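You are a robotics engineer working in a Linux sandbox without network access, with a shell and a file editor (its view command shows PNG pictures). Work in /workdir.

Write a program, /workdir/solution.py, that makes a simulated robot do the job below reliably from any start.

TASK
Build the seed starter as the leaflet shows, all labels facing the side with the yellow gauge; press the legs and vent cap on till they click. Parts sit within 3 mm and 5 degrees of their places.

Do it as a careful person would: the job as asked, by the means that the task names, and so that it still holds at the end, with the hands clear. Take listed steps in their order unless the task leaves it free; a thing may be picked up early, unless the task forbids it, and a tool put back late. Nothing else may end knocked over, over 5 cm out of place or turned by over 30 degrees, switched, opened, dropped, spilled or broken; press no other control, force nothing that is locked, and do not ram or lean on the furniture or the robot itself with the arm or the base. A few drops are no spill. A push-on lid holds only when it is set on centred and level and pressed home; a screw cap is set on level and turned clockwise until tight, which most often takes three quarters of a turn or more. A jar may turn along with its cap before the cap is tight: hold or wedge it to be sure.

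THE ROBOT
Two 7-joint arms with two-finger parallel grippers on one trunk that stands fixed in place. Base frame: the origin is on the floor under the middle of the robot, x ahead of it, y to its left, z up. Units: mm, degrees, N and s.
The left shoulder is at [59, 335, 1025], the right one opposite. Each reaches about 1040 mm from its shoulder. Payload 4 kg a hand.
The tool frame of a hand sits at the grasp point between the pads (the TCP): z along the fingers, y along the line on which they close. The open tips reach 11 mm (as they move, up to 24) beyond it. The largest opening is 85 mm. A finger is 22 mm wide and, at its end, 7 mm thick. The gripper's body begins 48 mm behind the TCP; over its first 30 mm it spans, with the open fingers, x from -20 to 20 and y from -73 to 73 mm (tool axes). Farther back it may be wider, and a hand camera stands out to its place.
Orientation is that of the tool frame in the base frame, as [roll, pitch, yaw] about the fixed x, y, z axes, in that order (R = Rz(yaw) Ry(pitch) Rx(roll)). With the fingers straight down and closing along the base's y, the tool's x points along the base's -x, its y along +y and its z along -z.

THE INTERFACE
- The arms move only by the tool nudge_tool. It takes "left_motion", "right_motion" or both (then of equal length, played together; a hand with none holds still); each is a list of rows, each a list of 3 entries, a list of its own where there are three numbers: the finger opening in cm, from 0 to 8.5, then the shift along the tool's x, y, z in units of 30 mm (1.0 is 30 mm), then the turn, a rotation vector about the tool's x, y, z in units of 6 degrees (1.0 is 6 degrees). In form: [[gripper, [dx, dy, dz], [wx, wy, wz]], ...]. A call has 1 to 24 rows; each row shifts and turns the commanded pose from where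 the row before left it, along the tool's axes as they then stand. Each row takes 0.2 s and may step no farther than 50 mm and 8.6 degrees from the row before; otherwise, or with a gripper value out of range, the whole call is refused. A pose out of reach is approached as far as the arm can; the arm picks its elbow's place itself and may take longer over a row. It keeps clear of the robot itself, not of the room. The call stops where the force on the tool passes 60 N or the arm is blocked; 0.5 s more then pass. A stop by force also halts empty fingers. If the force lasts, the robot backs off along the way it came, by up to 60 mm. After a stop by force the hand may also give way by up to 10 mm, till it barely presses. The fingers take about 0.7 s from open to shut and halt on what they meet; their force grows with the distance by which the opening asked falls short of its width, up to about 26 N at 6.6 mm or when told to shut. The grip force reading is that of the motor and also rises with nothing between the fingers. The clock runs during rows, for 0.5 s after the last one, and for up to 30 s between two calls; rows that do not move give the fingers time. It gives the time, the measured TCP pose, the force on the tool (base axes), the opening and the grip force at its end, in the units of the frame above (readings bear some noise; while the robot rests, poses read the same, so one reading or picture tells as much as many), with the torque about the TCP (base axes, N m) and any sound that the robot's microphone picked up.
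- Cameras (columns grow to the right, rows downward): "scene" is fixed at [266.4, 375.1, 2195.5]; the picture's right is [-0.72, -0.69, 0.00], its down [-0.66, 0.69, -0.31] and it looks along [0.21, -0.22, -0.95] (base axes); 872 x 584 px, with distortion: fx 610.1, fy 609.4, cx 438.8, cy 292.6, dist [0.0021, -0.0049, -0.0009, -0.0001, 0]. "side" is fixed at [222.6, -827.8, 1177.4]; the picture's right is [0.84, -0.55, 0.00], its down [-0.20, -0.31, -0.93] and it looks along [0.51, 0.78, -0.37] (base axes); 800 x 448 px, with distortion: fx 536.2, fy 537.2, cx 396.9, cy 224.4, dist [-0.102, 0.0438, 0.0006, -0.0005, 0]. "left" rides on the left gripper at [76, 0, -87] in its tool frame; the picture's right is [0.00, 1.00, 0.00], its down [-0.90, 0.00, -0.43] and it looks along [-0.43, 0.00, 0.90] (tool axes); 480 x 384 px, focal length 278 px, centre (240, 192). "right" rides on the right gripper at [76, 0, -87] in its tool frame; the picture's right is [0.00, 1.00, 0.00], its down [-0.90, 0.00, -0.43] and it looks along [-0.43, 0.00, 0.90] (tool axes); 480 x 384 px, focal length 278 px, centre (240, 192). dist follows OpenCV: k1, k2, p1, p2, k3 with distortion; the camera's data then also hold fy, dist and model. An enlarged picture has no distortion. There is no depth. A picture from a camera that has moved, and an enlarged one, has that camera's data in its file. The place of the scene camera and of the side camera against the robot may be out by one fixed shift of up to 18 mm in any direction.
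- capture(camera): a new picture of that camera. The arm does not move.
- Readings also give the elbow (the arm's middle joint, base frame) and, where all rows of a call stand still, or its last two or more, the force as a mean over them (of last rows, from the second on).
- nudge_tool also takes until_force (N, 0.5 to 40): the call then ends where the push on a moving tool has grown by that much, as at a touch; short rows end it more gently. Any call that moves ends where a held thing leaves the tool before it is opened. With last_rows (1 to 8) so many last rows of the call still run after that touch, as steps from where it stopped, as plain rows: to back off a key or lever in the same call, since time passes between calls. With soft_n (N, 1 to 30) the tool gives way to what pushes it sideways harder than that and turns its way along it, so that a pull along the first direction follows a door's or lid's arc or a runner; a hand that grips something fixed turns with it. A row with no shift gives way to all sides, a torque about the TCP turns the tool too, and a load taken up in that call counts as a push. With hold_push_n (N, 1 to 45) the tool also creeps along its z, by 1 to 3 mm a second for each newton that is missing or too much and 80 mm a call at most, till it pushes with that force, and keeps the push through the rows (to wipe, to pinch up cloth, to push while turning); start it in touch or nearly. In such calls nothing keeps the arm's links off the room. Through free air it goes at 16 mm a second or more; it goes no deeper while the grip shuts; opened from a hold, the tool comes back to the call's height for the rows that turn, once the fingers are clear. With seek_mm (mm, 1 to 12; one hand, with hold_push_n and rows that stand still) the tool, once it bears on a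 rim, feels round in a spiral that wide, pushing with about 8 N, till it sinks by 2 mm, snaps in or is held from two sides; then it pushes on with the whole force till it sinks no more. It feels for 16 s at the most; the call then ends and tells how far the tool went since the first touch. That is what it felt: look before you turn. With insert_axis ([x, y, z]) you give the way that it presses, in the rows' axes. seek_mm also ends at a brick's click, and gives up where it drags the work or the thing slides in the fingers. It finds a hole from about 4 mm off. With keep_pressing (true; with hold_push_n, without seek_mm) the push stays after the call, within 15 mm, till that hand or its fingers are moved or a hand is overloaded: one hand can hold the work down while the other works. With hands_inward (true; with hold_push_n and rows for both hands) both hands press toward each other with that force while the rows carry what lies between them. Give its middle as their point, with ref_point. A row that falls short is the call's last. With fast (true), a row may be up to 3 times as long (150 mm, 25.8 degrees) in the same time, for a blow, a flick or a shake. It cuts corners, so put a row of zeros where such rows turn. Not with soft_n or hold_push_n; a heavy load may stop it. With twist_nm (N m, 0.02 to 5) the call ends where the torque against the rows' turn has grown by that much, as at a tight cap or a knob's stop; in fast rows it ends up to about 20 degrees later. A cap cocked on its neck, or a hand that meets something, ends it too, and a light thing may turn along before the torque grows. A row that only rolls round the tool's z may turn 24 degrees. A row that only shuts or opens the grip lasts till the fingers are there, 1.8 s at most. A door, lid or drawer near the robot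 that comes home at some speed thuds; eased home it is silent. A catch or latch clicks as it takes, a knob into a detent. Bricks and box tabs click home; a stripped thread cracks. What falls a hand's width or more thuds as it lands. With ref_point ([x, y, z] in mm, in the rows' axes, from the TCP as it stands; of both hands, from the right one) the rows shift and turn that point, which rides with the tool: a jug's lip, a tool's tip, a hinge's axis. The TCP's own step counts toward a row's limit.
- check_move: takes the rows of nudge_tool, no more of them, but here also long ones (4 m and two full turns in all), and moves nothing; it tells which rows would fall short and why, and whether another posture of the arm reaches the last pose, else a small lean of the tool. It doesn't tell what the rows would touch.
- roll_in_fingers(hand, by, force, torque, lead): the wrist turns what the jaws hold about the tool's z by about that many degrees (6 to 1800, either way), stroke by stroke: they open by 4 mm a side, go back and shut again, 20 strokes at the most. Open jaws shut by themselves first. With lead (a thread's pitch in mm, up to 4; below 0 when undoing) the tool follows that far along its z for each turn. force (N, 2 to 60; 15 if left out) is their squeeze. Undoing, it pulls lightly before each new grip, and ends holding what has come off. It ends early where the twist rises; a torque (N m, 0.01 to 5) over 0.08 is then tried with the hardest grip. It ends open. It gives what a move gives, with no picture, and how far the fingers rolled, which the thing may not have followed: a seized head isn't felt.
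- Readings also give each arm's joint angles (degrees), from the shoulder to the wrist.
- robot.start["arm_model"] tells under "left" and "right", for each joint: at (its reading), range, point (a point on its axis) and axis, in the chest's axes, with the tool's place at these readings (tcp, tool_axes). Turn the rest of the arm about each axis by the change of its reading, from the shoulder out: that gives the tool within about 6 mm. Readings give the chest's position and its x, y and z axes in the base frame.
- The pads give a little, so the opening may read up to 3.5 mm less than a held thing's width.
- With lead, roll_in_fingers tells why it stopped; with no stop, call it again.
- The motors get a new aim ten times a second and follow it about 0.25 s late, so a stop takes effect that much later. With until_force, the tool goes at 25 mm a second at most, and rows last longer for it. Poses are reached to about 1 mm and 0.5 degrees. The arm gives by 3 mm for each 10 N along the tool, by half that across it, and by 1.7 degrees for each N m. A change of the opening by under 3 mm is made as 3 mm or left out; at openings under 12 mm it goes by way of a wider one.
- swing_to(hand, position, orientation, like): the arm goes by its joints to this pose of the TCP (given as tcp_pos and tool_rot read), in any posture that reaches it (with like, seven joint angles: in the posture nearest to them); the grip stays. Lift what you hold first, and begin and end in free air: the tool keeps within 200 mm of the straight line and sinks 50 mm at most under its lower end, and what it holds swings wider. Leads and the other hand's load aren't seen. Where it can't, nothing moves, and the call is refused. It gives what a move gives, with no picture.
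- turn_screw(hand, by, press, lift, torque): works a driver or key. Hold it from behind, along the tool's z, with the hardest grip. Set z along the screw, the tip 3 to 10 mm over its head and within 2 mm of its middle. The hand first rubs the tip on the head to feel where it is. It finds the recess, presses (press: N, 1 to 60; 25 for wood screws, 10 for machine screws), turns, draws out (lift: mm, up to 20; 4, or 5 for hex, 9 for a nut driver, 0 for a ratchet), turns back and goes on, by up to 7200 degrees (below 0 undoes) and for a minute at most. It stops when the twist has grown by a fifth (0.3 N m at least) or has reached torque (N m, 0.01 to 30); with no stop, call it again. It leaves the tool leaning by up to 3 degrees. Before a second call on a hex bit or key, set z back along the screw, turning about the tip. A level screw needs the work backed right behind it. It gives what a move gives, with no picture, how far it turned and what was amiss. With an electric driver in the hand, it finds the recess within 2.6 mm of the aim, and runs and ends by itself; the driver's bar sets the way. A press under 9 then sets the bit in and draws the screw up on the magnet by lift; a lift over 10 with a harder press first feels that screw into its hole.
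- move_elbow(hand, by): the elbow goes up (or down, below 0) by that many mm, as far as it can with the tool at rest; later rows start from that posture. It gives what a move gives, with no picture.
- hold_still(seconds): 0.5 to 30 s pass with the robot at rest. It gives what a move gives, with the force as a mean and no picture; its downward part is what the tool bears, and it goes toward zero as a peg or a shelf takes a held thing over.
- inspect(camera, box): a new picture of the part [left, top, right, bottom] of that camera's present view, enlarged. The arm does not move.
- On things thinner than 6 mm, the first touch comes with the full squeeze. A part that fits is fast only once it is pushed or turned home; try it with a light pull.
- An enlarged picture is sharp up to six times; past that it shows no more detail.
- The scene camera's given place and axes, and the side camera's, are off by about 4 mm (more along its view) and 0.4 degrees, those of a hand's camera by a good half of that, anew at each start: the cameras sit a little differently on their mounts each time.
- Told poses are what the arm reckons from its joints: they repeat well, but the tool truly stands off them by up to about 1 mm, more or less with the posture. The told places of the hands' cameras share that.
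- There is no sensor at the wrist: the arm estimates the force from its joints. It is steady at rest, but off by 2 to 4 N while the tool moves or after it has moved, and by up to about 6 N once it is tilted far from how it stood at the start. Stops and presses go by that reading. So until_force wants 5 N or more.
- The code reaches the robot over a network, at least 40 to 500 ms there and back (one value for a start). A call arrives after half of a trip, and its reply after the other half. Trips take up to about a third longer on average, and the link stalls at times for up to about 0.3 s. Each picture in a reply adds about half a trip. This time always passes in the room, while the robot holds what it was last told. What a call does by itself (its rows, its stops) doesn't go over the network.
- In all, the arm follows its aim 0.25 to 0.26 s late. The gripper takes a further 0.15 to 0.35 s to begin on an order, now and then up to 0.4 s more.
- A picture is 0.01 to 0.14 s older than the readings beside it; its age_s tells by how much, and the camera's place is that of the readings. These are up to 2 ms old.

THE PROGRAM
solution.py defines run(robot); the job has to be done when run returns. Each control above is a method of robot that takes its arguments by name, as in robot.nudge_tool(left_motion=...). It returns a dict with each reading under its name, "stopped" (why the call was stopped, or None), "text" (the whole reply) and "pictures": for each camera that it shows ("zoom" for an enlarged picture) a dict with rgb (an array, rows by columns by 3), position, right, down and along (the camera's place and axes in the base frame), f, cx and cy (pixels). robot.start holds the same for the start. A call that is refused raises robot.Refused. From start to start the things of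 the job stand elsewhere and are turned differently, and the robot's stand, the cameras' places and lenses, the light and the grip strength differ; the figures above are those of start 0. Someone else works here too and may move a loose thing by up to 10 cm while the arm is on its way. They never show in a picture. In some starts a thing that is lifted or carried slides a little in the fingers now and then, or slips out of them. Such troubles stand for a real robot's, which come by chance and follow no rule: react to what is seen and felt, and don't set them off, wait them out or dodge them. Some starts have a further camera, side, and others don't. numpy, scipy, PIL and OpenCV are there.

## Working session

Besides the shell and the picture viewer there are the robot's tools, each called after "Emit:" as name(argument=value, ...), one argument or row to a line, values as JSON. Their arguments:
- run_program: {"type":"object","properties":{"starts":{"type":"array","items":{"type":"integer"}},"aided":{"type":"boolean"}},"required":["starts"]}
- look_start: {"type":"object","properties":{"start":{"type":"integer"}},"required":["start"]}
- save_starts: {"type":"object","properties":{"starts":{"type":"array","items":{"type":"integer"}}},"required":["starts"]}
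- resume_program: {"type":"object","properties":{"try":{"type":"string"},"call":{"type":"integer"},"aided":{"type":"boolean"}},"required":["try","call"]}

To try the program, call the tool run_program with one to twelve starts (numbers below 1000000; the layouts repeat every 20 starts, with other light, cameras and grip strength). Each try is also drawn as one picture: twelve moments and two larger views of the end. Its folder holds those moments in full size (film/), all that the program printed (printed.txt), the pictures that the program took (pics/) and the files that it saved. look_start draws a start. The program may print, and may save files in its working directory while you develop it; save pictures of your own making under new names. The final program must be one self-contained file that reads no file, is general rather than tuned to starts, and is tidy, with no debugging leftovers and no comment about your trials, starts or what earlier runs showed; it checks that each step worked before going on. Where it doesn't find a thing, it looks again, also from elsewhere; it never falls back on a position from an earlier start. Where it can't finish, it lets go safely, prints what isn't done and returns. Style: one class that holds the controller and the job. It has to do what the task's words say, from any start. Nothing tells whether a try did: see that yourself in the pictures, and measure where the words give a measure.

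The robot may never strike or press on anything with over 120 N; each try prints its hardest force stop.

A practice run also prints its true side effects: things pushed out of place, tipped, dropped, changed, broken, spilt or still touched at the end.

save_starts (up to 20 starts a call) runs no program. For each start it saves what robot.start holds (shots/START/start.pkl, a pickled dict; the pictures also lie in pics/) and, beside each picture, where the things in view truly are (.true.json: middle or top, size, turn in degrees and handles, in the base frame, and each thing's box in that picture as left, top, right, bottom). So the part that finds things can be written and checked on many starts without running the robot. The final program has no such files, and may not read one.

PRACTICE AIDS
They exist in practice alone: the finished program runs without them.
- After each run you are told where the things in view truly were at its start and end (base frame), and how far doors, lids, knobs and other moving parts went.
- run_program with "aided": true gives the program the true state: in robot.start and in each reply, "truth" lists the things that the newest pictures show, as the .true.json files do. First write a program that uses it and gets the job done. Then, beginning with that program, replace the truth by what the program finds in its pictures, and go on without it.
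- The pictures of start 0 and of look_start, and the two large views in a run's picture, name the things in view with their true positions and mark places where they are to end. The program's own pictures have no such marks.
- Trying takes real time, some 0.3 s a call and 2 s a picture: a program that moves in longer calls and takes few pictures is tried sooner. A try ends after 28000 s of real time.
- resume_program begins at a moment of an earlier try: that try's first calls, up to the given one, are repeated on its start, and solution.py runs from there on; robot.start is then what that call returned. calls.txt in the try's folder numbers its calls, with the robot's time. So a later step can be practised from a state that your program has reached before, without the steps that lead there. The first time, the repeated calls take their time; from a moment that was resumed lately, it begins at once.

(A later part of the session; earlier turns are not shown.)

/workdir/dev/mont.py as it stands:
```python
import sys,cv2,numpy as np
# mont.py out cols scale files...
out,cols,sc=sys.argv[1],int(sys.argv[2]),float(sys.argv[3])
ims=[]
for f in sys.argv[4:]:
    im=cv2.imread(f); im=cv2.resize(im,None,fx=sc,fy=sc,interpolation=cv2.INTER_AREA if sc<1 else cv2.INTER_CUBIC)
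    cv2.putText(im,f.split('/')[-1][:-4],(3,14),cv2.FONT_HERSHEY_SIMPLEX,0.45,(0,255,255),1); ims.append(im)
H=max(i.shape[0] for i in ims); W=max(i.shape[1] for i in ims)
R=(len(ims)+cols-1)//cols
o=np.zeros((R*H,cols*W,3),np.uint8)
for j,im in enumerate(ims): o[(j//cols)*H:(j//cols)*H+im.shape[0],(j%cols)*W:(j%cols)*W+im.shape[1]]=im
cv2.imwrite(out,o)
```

```bash
cd /workdir; grep -v "^    [a-z].*mid" runs/013_start6/log.txt | cut -c1-200 | head -150
```

```text
> install red label[650.2 130.5 769.0 | yaw 0.2 tilt 0.0] @331 t=659
  > pick red label[544.6 -141.3 744.9 | yaw 1.0 tilt 1.4] plan(left cost 0.6 lean 10 w 2.2 play 16 drop 0) ([650.2 130.5 769.0 | yaw 0.2 tilt 0.0]) @331 t=659
    f001 rack 0.37 [544.2 -122.0 739.1 | yaw 0.4 tilt 0.1] d [0.7 0.  0. ] [-0.   0.  -0.3]
    f002 red label 0.78 [544.0 -140.9 745.0 | yaw 0.5 tilt 1.2] d [-0.7  0.6  0. ] [-0.4 -0.2 -0.5]
    > feel_down left [545.7 -140.6 825.7 | yaw -89.5 tilt 178.8] @337 t=666
    < feel_down 0.15
      miss before [0.08 0.01] after [0.08 0.01] rot [-0.07 -0.01  0.06] F [-0.1  0.3  0.8] w 18.5
      held w 2.0 F [-0.5  0.1  1.1]
  < pick plan(left cost 0.7 lean 0 w 2.2 play 16 drop 0)
  > lower_load plan(left cost 0.7 lean 0 w 2.2 play 16 drop 0) pot[650.2 130.5 744.0 | yaw 0.2 tilt 0.0] @340 t=672
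    > check_load left @341 t=675
      f003 red label 0.98 [651.0 169.7 871.1 | yaw 0.1 tilt 2.5] d [-1.3 -0.1 -0.3] [ 0.   2.2 -0.1]
    f004 pot 0.91 [652.1 130.6 743.3 | yaw 0.4 tilt 0.1] d [ 1.9  0.1 -0.7] [-0.1  0.   0.2]
    > feel_down left [652.2 129.8 845.2 | yaw -89.7 tilt 177.8] 2.50 @344 t=677
    < feel_down 6.28
      miss before [ 1.25 -0.77] after [0.25 0.13] rot [-0.1  -0.13 -0.07] F [0.7 0.8 0.2] w 2.0
  > check_seat left red label[652.5 130.7 770.2 | yaw 0.1 tilt 0.2] [650.2 130.5 769.0 | yaw 0.2 tilt 0.0] @348 t=685
    f005 red label 1.00 [652.4 130.9 768.8 | yaw 0.5 tilt 0.4] d [ 2.2  0.7 -0.3] [-0.4 -0.   0.3]
  < check_seat True
> install yellow label[650.3 70.5 769.0 | yaw 0.2 tilt 0.0] @350 t=687
  > pick yellow label[543.5 -103.4 744.9 | yaw 1.0 tilt 2.0] plan(left cost 0.0 lean 0 w 2.2 play 16 drop 0) ([650.3 70.5 769.0 | yaw 0.2 tilt 0.0]) @350 t=687
    f006 rack 0.30 [545.2 -122.0 739.1 | yaw 0.3 tilt 0.1] d [1.7 0.  0. ] [-0.   0.  -0.5]
    f007 yellow label 1.00 [542.6 -103.5 745.0 | yaw 5.0 tilt 1.2] d [-1.5  0.1  0. ] [-0.2 -0.8  4. ]
    > feel_down left [544.3 -102.9 825.7 | yaw -85.0 tilt 178.8] @356 t=694
    < feel_down -0.41
      miss before [-0.63  0.15] after [ 0.37 -0.75] rot [0.12 0.11 0.01] F [ 0.9 -1.3  0.1] w 18.8
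      held w 2.0 F [ 0.7 -1.4  0.1]
  < pick plan(left cost 0.0 lean 0 w 2.2 play 16 drop 0)
  > lower_load plan(left cost 0.0 lean 0 w 2.2 play 16 drop 0) pot[650.3 70.5 744.0 | yaw 0.2 tilt 0.0] @359 t=700
    > check_load left @361 t=703
      f008 yellow label 1.00 [649.7 109.7 870.7 | yaw -0.2 tilt 2.6] d [-1.1 -0.2  0. ] [-0.   2.8 -0.3]
    f009 pot 0.79 [651.5 70.2 743.2 | yaw -0.2 tilt 0.1] d [ 1.2 -0.3 -0.8] [-0.1  0.  -0.4]
    > feel_down left [651.7 69.1 844.4 | yaw -89.5 tilt 177.2] 2.50 @364 t=705
    < feel_down 6.68
      miss before [-0.08 -0.1 ] after [-0.78 -0.4 ] rot [-0.12 -0.08  0.03] F [ 0.1 -1.   1.8] w 2.0
  > check_seat left yellow label[650.8 69.7 770.6 | yaw -0.3 tilt 0.1] [650.3 70.5 769.0 | yaw 0.2 tilt 0.0] @367 t=712
    f010 yellow label 1.00 [650.9 70.4 768.5 | yaw 0.5 tilt 0.2] d [ 0.6 -0.2 -0.6] [0.2 0.1 0.4]
  < check_seat True
> install blue label[650.5 10.5 769.0 | yaw 0.2 tilt 0.0] @369 t=714
  > pick blue label[545.6 -292.2 745.1 | yaw -0.1 tilt 1.8] plan(right cost 0.1 lean 10 w 2.2 play 16 drop 0) ([650.5 10.5 769.0 | yaw 0.2 tilt 0.0]) @369 t=714
    f011 rack 0.08 [544.5 -121.6 739.1 | yaw 1.4 tilt 0.1] d [1.  0.3 0. ] [-0.   0.   0.7]
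    f012 blue label 0.94 [546.4 -290.1 745.2 | yaw 3.3 tilt 3.5] d [1.7 0.9 0. ] [1.8 1.2 3.3]
    > feel_down right [550.9 -294.7 827.2 | yaw 92.6 tilt 167.7] @378 t=732
    < feel_down -0.83
      miss before [0.09 0.15] after [-0.11 -0.15] rot [-0.32 -0.04  0.05] F [ 1.7 -0.6 -1.1] w 18.5
      held w 2.0 F [ 1.1 -0.3 -1. ]
  < pick plan(right cost 0.1 lean 10 w 2.2 play 16 drop 0)
  > lower_load plan(right cost 0.1 lean 10 w 2.2 play 16 drop 0) pot[650.5 10.5 744.0 | yaw 0.2 tilt 0.0] @381 t=737
    > check_load right @382 t=740
      f013 blue label 0.98 [650.9 -24.3 871.5 | yaw -0.1 tilt 1.2] d [-0.2 -0.1 -0.2] [ 0.1 -1.1 -0.2]
    f014 pot 0.93 [651.4 9.2 743.2 | yaw 0.2 tilt 0.1] d [ 0.9 -1.4 -0.8] [0.1 0.  0.1]
    > feel_down right [651.3 7.4 845.6 | yaw 90.4 tilt 171.1] 2.50 @385 t=742
    < feel_down 18.15
      miss before [ 0.84 -0.93] after [ 0.14 -0.53] rot [-0.12 -0.03  0.1 ] F [ 2. -3.  0.] w 2.0
    > check_load right @388 t=749
      f015 blue label 0.98 [650.2 -23.4 871.3 | yaw -0.1 tilt 0.7] d [-0.1 -0.2  0. ] [-0.1 -0.5 -0.4]
    f016 pot 0.87 [651.6 10.0 743.4 | yaw 0.3 tilt 0.0] d [ 1.1 -0.5 -0.6] [0.  0.  0.2]
    > feel_down right [651.3 8.7 845.5 | yaw 90.7 tilt 171.6] 2.50 @391 t=751
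    < feel_down 17.79
      miss before [ 0.27 -0.14] after [0.27 0.76] rot [-0.1  -0.01  0.16] F [ 2.  -3.  -1.2] w 2.0
    > check_load right @394 t=757
      f017 blue label 1.00 [650.1 -23.6 871.6 | yaw 0.6 tilt 0.4] d [-0.3  0.2  0.1] [ 0.2 -0.1  0.3]
    f018 pot 0.86 [650.7 11.3 743.3 | yaw 0.2 tilt 0.0] d [ 0.2  0.7 -0.7] [ 0.  -0.   0.1]
    > feel_down right [651.7 10.3 845.5 | yaw 90.5 tilt 171.7] 2.50 @397 t=759
    < feel_down 18.04
      miss before [-0.    0.16] after [-0.5  -0.84] rot [ 0.01 -0.33  0.  ] F [ 1.1 -1.6 -1.1] w 2.0
    > check_load right @400 t=765
      f019 blue label 1.00 [650.9 -23.7 871.4 | yaw 0.4 tilt 0.1] d [-0.5  0.1  0. ] [0.  0.1 0.2]
    f020 pot 0.80 [652.0 11.3 743.5 | yaw 0.2 tilt 0.0] d [ 1.5  0.7 -0.5] [0.  0.  0.1]
    > feel_down right [650.6 10.5 845.6 | yaw 90.3 tilt 171.6] 2.50 @403 t=767
    < feel_down 17.77
      miss before [0.41 0.32] after [ 0.01 -1.08] rot [-0.31 -0.01 -0.26] F [ 0.5 -1.3 -0.7] w 2.0
    > check_load right @406 t=773
      f021 blue label 1.00 [649.6 -23.1 870.9 | yaw 0.4 tilt 0.5] d [-0.2 -0.1  0.1] [-0.1 -0.1 -0.1]
    f022 pot 0.85 [651.1 11.2 743.8 | yaw 0.2 tilt 0.0] d [ 0.6  0.6 -0.3] [-0. -0.  0.]
    > feel_down right [650.8 11.7 845.6 | yaw 90.3 tilt 171.7] 2.50 @409 t=775
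    < feel_down 27.32
      miss before [0.42 0.41] after [-0.28 -0.29] rot [-0.39 -0.09 -0.25] F [ 1.5 -3.5 -0.4] w 2.0
    > check_load right @412 t=780
      f023 blue label 1.00 [650.0 -22.5 870.8 | yaw 1.0 tilt 1.1] d [0.  0.3 0.1] [ 0.1 -0.7  0.5]
    f024 pot 0.92 [650.2 11.9 743.4 | yaw 0.2 tilt 0.0] d [-0.3  1.3 -0.6] [ 0. -0.  0.]
    > feel_down right [649.9 10.4 845.3 | yaw 89.9 tilt 172.4] 2.50 @415 t=782
    < feel_down 17.91
      miss before [-0.1   0.54] after [ 0.2  -0.16] rot [ 0.11  0.11 -0.18] F [ 2.3 -2.6  0.4] w 2.0
  > recover @417 t=788
  > read_rack @419 t=790
    f025 rack 0.24 [539.5 -120.8 739.1 | yaw 2.4 tilt 0.1] d [-4.   1.1  0. ] [0.  0.  1.6]
    f026 red label 0.70 [539.9 -219.2 745.4 | yaw 2.0 tilt 5.6] d [ 0.2 -4.4  0.1] [ 1.4  5.4 -0.5]
    f027 yellow label 0.37 [538.8 -212.7 745.2 | yaw 2.6 tilt 5.2] d [-1.1  2.7 -0. ] [0.6 5.1 0.1]
    f028 blue label 0.25 [541.4 -210.9 745.1 | yaw 2.4 tilt 1.1] d [-2.9  5.1 -0. ] [-0.3 -1.2  0. ]
    f029 red label 0.41 [541.7 -173.7 745.0 | yaw 2.2 tilt 2.0] d [ 1.   4.5 -0.1] [-0.6  1.7 -0.2]
    f030 yellow label 0.07 [541.7 -175.0 745.0 | yaw 2.2 tilt 0.4] d [-0.3  3.  -0. ] [-0.4 -0.1 -0.1]
    f031 blue label 0.60 [538.5 -182.0 745.5 | yaw 2.9 tilt 7.6] d [ 1.6 -5.5  0.1] [1.8 7.3 0.4]
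    f032 red label 0.39 [540.5 -139.5 745.0 | yaw 2.6 tilt 1.8] d [ 1.3  0.4 -0. ] [-0.1  1.7  0.2]
    f033 yellow label 0.44 [540.5 -139.8 745.0 | yaw 2.6 tilt 1.7] d [ 1.4  0.1 -0. ] [-0.   1.6  0.2]
    f034 blue label 0.02 [540.4 -140.0 745.1 | yaw 2.4 tilt 0.1] d [ 0.  -0.1  0. ] [-0.  -0.1  0. ]
    f035 red label 0.36 [538.9 -101.9 745.0 | yaw 2.4 tilt 1.8] d [ 1.4 -0.1 -0.1] [-0.   1.7  0. ]
    f036 yellow label 0.28 [538.9 -101.9 745.0 | yaw 2.4 tilt 1.6] d [ 1.2 -0.  -0. ] [-0.   1.5  0. ]
    f037 blue label 0.04 [538.8 -101.7 745.1 | yaw 2.4 tilt 0.1] d [ 0.1  0.1 -0. ] [ 0. -0. -0.]
    f038 red label 0.04 [537.0 -64.5 745.0 | yaw 2.4 tilt 0.2] d [-0.3 -0.7  0. ] [ 0.1 -0.3  0.1]
    f039 yellow label 0.43 [537.5 -63.3 745.0 | yaw 2.2 tilt 2.3] d [ 1.9  0.7 -0.1] [-0.1  2.2 -0.2]
    f040 blue label 0.64 [536.9 -66.8 745.0 | yaw 2.2 tilt 2.9] d [ 1.7 -3.2 -0.1] [ 0.3  2.8 -0.2]
    f041 red label 0.11 [535.4 -26.3 745.0 | yaw 2.7 tilt 0.1] d [-0.3 -0.4 -0. ] [ 0.  -0.2  0.3]
    f042 yellow label 0.36 [535.9 -25.4 745.0 | yaw 2.1 tilt 3.2] d [ 2.5  0.6 -0.1] [-0.1  3.1 -0.3]
    f043 blue label 0.40 [535.6 -26.6 745.0 | yaw 2.3 tilt 3.0] d [ 2.1 -0.7 -0.1] [ 0.   2.9 -0.1]
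  > pick blue label[536.9 -66.8 745.0 | yaw 2.2 tilt 2.9] plan(left cost 0.1 lean 10 w 2.2 play 16 drop 0) ([650.5 10.5 769.0 | yaw 0.2 tilt 0.0]) @421 t=795
    f044 rack 0.26 [544.6 -120.7 739.1 | yaw 1.0 tilt 0.1] d [5.1 0.2 0. ] [ 0.   0.  -1.4]
    f045 blue label 0.06 [536.0 -66.6 745.0 | yaw 2.4 tilt 1.7] d [-1.8  0.3  0. ] [-0.1 -1.2  0.2]
    FAIL finding the blue label at its place
  > recover @426 t=810
  > read_rack @427 t=811
    f046 rack 0.26 [539.8 -124.7 739.1 | yaw 2.5 tilt 0.1] d [ 0.3 -3.8 -0. ] [-0.   0.   0.1]
    f047 red label 0.75 [539.1 -221.5 745.4 | yaw 1.7 tilt 5.0] d [-1.4 -2.8  0.1] [ 1.3  4.8 -0.8]
    f048 yellow label 0.37 [538.5 -214.2 745.2 | yaw 3.0 tilt 4.9] d [-1.9  5.2 -0.1] [0.3 4.8 0.6]
    f049 blue label 0.31 [545.4 -225.5 745.3 | yaw 3.8 tilt 3.0] d [ 3.5 -6.4  0.1] [0.9 2.8 1.3]
    f050 red label 0.22 [542.4 -181.3 745.1 | yaw 2.5 tilt 1.2] d [ 0.9  0.4 -0. ] [-0.1  1.1  0.1]
    f051 yellow label 0.19 [542.3 -181.6 745.1 | yaw 2.4 tilt 1.1] d [ 0.8  0.  -0. ] [-0.  1. -0.]
    f052 blue label 0.60 [537.3 -184.5 745.5 | yaw 3.2 tilt 7.2] d [-0.1 -4.   0.1] [1.8 6.9 0.6]
    f053 red label 0.40 [540.7 -143.6 745.0 | yaw 2.5 tilt 1.4] d [ 1.   0.1 -0. ] [-0.   1.3  0. ]
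    f054 yellow label 0.40 [540.7 -143.5 745.0 | yaw 2.4 tilt 1.4] d [ 1.   0.2 -0. ] [-0.   1.3 -0. ]
    f055 blue label 0.00 [540.6 -143.6 745.1 | yaw 2.4 tilt 0.1] d [-0.   0.1  0. ] [-0. -0. -0.]
    f056 red label 0.38 [539.1 -105.6 745.0 | yaw 2.5 tilt 1.4] d [ 1.   0.1 -0. ] [-0.   1.3  0. ]
    f057 yellow label 0.29 [539.1 -105.7 745.0 | yaw 2.5 tilt 1.4] d [ 1.  0. -0.] [-0.   1.3  0. ]
    f058 blue label 0.07 [539.1 -105.0 745.1 | yaw 2.4 tilt 0.1] d [0.1 0.7 0. ] [-0. -0. -0.]
    f059 red label 0.06 [537.2 -68.4 745.0 | yaw 2.5 tilt 0.3] d [-0.4 -0.8  0. ] [ 0.1 -0.4  0. ]
    f060 yellow label 0.34 [538.3 -63.9 745.1 | yaw 1.7 tilt 1.5] d [1.9 4.2 0. ] [-0.4  1.3 -0.7]
    f061 blue label 0.57 [537.2 -67.4 745.0 | yaw 2.5 tilt 2.1] d [ 1.2  0.5 -0. ] [-0.2  2.   0.1]
    f062 red label 0.07 [535.7 -30.0 745.0 | yaw 2.8 tilt 0.2] d [-0.3 -0.3  0. ] [ 0.1 -0.3  0.3]
    f063 yellow label 0.37 [535.9 -29.7 745.0 | yaw 2.1 tilt 2.8] d [ 2.   0.1 -0.1] [-0.1  2.6 -0.4]
    f064 blue label 0.37 [535.6 -30.7 745.0 | yaw 2.2 tilt 2.8] d [ 1.7 -1.  -0.1] [ 0.   2.7 -0.2]
  > pick blue label[537.2 -67.4 745.0 | yaw 2.5 tilt 2.1] plan(left cost 0.1 lean 10 w 2.2 play 16 drop 0) ([650.5 10.5 769.0 | yaw 0.2 tilt 0.0]) @433 t=824
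    f065 rack 0.26 [544.5 -124.5 739.1 | yaw 1.1 tilt 0.1] d [4.8 0.2 0. ] [ 0.   0.  -1.3]
    f066 blue label 0.09 [536.0 -67.4 745.0 | yaw 2.7 tilt 1.2] d [-1.8 -0.   0. ] [ 0.  -0.9  0.2]
    FAIL finding the blue label at its place
  > recover @438 t=839
  > read_rack @439 t=840
    f067 rack 0.28 [540.0 -129.1 739.1 | yaw 2.3 tilt 0.1] d [ 0.3 -4.4 -0. ] [-0.   0.  -0.1]
    f068 red label 0.74 [538.1 -224.3 745.4 | yaw 2.0 tilt 5.1] d [-2.4 -1.1  0.1] [ 1.2  4.9 -0.4]
    f069 yellow label 0.09 [542.2 -220.8 745.1 | yaw 2.8 tilt 0.4] d [-2.   3.3  0. ] [-0.1 -0.5  0.4]
    f070 blue label 0.44 [544.5 -227.6 745.2 | yaw 3.3 tilt 3.7] d [ 3.1 -4.   0. ] [0.6 3.5 1. ]
    f071 red label 0.13 [542.4 -185.9 745.1 | yaw 2.2 tilt 1.2] d [ 0.9  0.1 -0. ] [-0.   1.1 -0.1]
    f072 yellow label 0.04 [542.4 -186.2 745.1 | yaw 2.2 tilt 0.7] d [ 0.5 -0.1 -0. ] [ 0.   0.6 -0.1]
    f073 blue label 0.55 [537.0 -186.7 745.4 | yaw 2.8 tilt 6.9] d [-0.7 -1.7  0.1] [1.5 6.6 0.4]
    f074 red label 0.38 [540.9 -147.9 745.0 | yaw 2.4 tilt 1.4] d [ 1.   0.2 -0. ] [-0.   1.3  0.1]
    f075 yellow label 0.40 [540.9 -147.9 745.0 | yaw 2.4 tilt 1.4] d [ 1.   0.2 -0. ] [-0.   1.3  0.1]
    f076 blue label 0.00 [540.8 -148.0 745.1 | yaw 2.3 tilt 0.1] d [-0.1  0.1  0. ] [-0.  -0.1 -0. ]
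    f077 red label 0.38 [539.4 -109.9 745.0 | yaw 2.4 tilt 1.4] d [ 1.   0.2 -0. ] [-0.   1.3  0.1]
    f078 yellow label 0.38 [539.4 -110.0 745.0 | yaw 2.3 tilt 1.4] d [ 1.   0.1 -0. ] [-0.   1.2  0. ]
    f079 blue label 0.02 [539.2 -110.6 745.1 | yaw 2.3 tilt 0.1] d [-0.1 -0.5  0. ] [-0.  0.  0.]
    f080 red label 0.08 [537.4 -74.7 745.0 | yaw 2.6 tilt 1.0] d [-1.1 -2.8  0. ] [ 0.4 -1.1  0.3]
```

View /workdir/runs/013_start6/film.png

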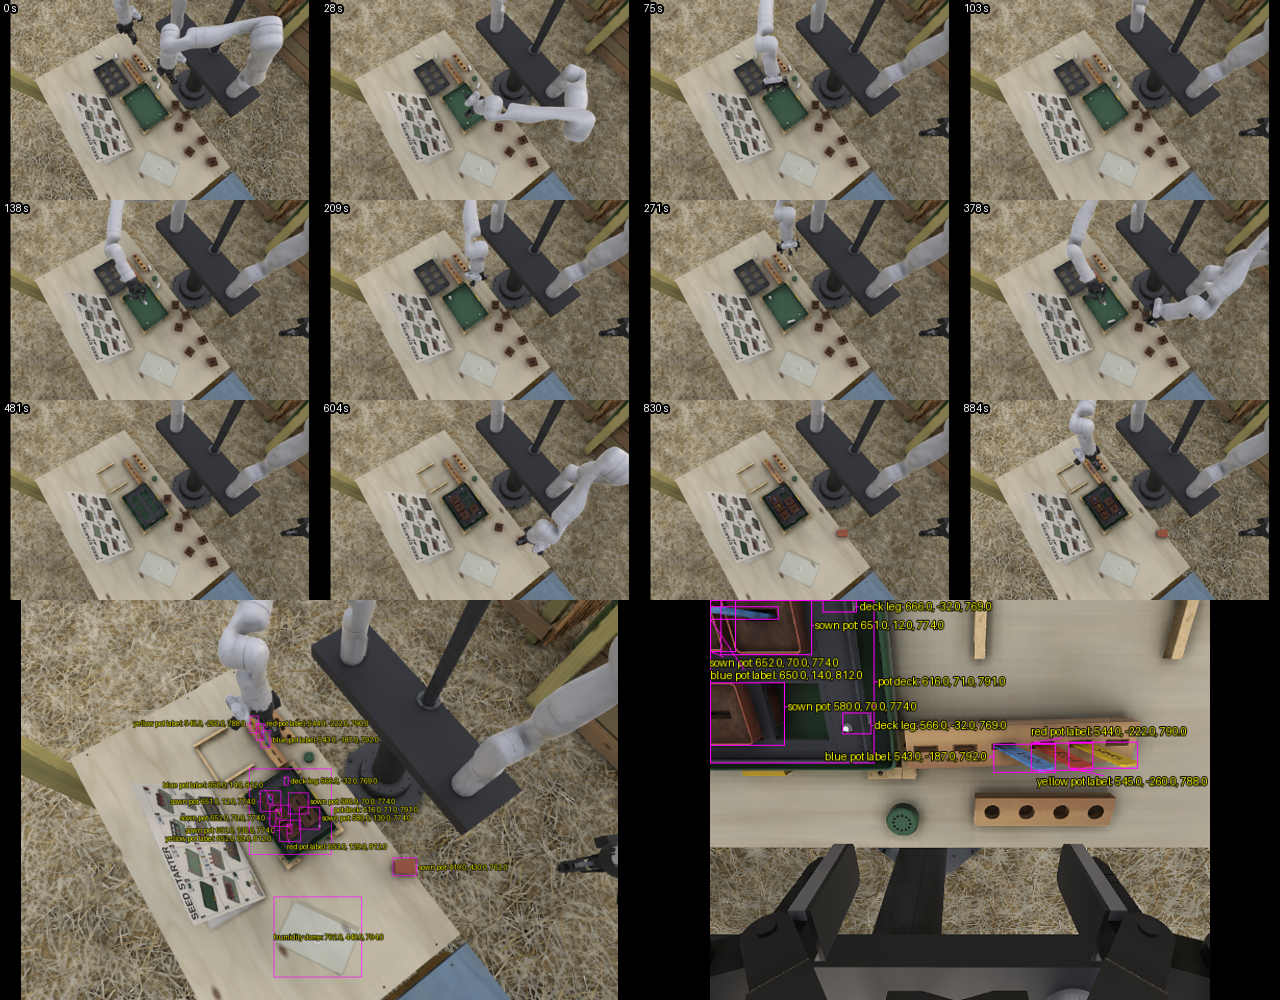

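```bash
cd /workdir/runs/013_start6; python ../../dev/mont.py /tmp/m.jpg 4 1.0 f002.jpg f003.jpg f004.jpg f005.jpg f007.jpg f008.jpg f012.jpg f013.jpg f014.jpg f025.jpg f006.jpg f011.jpg
```

```text
(no output)
```

View /tmp/m.jpg

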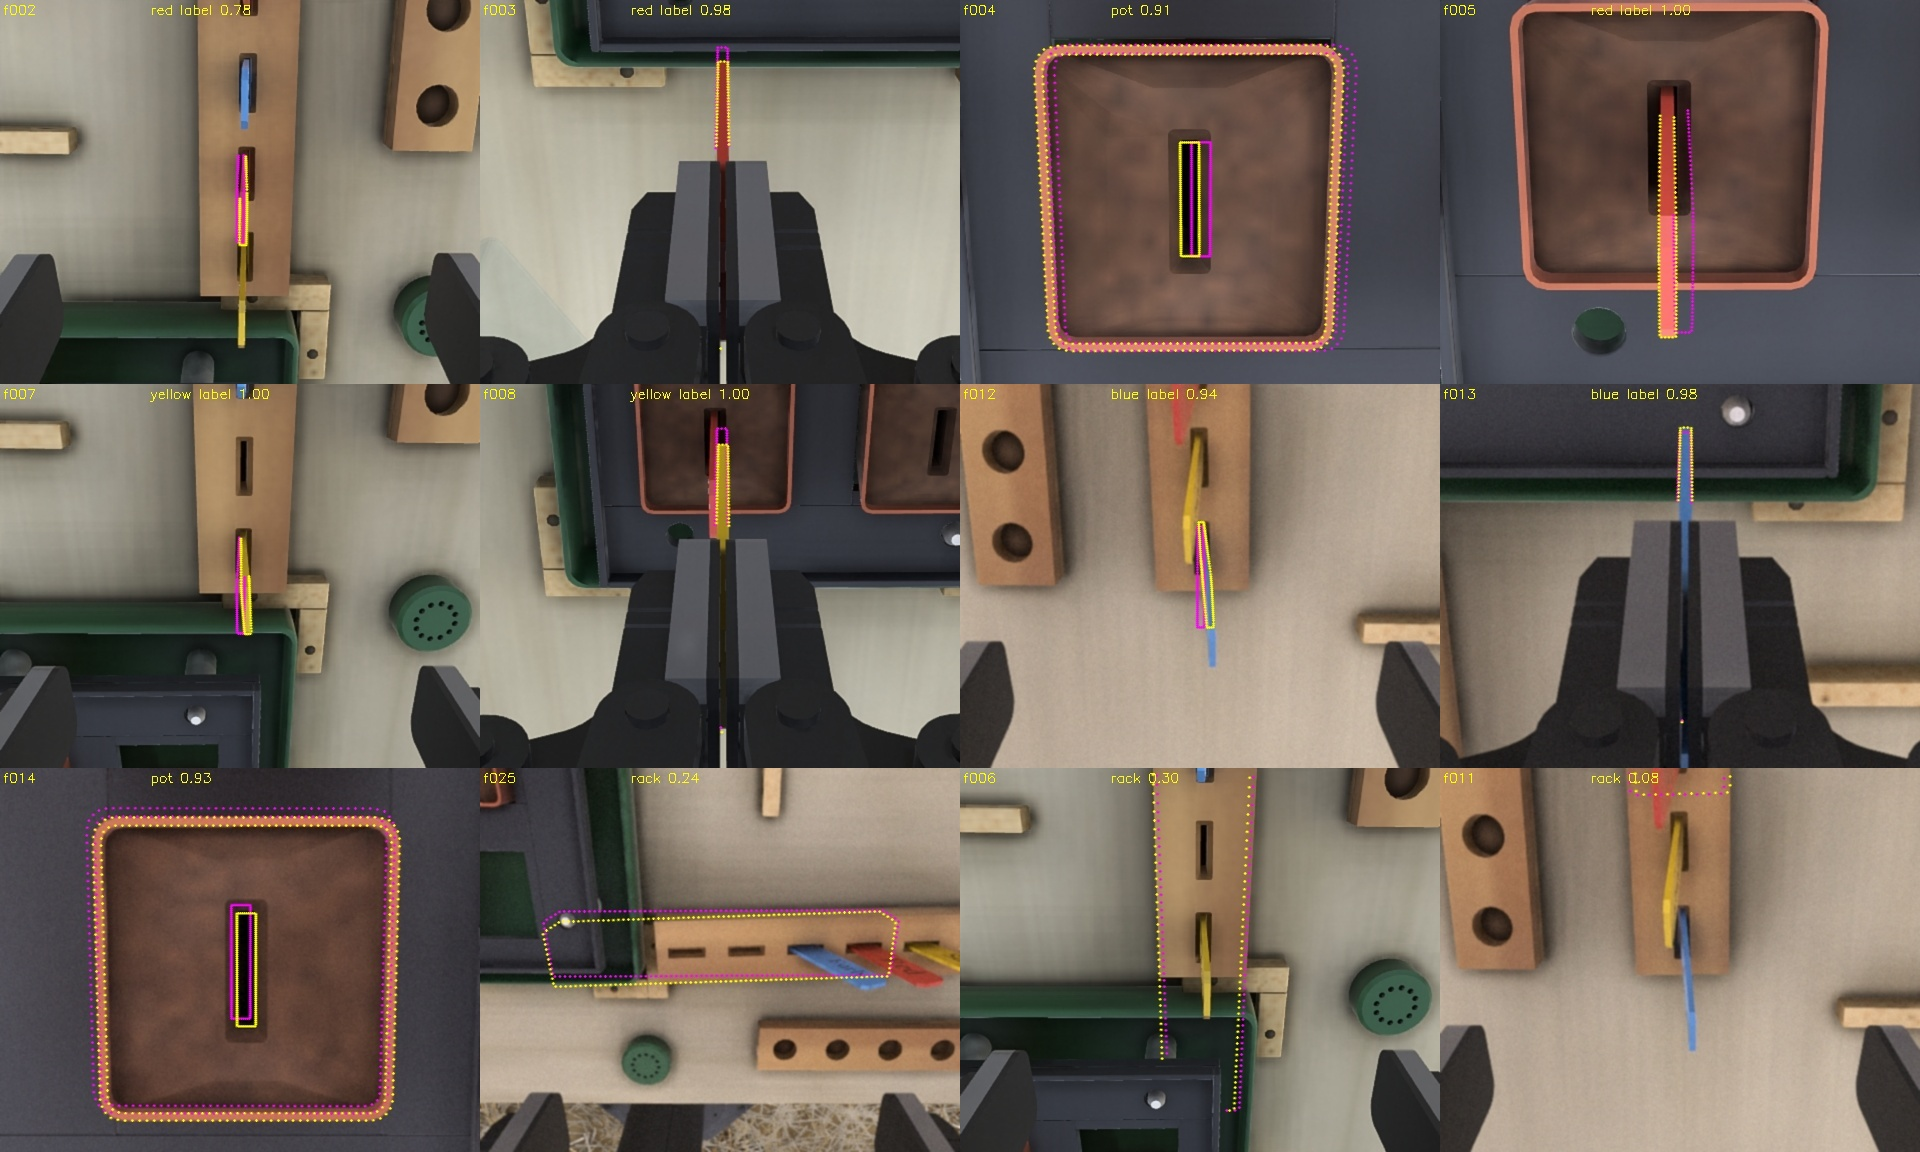

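```bash
cd /workdir/runs/013_start6; ls film pics | head -80; grep -n "rack" ../012_start6/log.txt | cut -c1-160
```

```text
film:
00_0s.png
01_28s.png
02_75s.png
03_103s.png
04_138s.png
05_209s.png
06_271s.png
07_378s.png
08_481s.png
09_604s.png
10_830s.png
11_884s.png

pics:
374_left.json
374_left.png
375_right.json
375_right.png
378_zoom.json
378_zoom.png
387_zoom.json
387_zoom.png
388_zoom.json
388_zoom.png
395_zoom.json
395_zoom.png
397_zoom.json
397_zoom.png
407_zoom.json
407_zoom.png
408_zoom.json
408_zoom.png
415_zoom.json
415_zoom.png
421_zoom.json
421_zoom.png
429_zoom.json
429_zoom.png
430_zoom.json
430_zoom.png
436_zoom.json
436_zoom.png
437_zoom.json
437_zoom.png
442_zoom.json
442_zoom.png
443_zoom.json
443_zoom.png
448_zoom.json
448_zoom.png
449_zoom.json
449_zoom.png
454_zoom.json
454_zoom.png
455_zoom.json
455_zoom.png
460_zoom.json
460_zoom.png
461_zoom.json
461_zoom.png
469_zoom.json
469_zoom.png
474_zoom.json
474_zoom.png
481_zoom.json
481_zoom.png
487_zoom.json
487_zoom.png
494_zoom.json
494_zoom.png
500_zoom.json
500_zoom.png
507_zoom.json
507_zoom.png
509_zoom.json
509_zoom.png
29:> read_rack @49 t=105
30:  f021 rack 0.84 [544.8 -198.1 739.1 | yaw 0.6 tilt 0.1] d [ 0.5 -9.4  0.1] [-0. -0.  0.]
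135:    f058 rack 0.72 [545.2 -200.7 739.1 | yaw 0.2 tilt 0.1] d [ 0.4 -2.6  0.1] [-0.  -0.  -0.3]
```

```bash
cd /workdir/runs/013_start6; python ../../dev/mont.py /tmp/m.jpg 3 1.4 pics/378_zoom.png pics/397_zoom.png pics/421_zoom.png pics/469_zoom.png pics/474_zoom.png pics/509_zoom.png; grep -n "" calls.txt | sed -n 352,362p | cut -c1-250
```

```text
352:352 689.6 s inspect
353:353 690.5 s nudge_tool
354:354 691.2 s nudge_tool
355:355 692.8 s nudge_tool
356:356 693.7 s nudge_tool
357:357 696.3 s nudge_tool
358:358 697.6 s nudge_tool
359:359 699.6 s nudge_tool
360:360 702.1 s nudge_tool
361:361 702.9 s nudge_tool
362:362 702.9 s inspect
```

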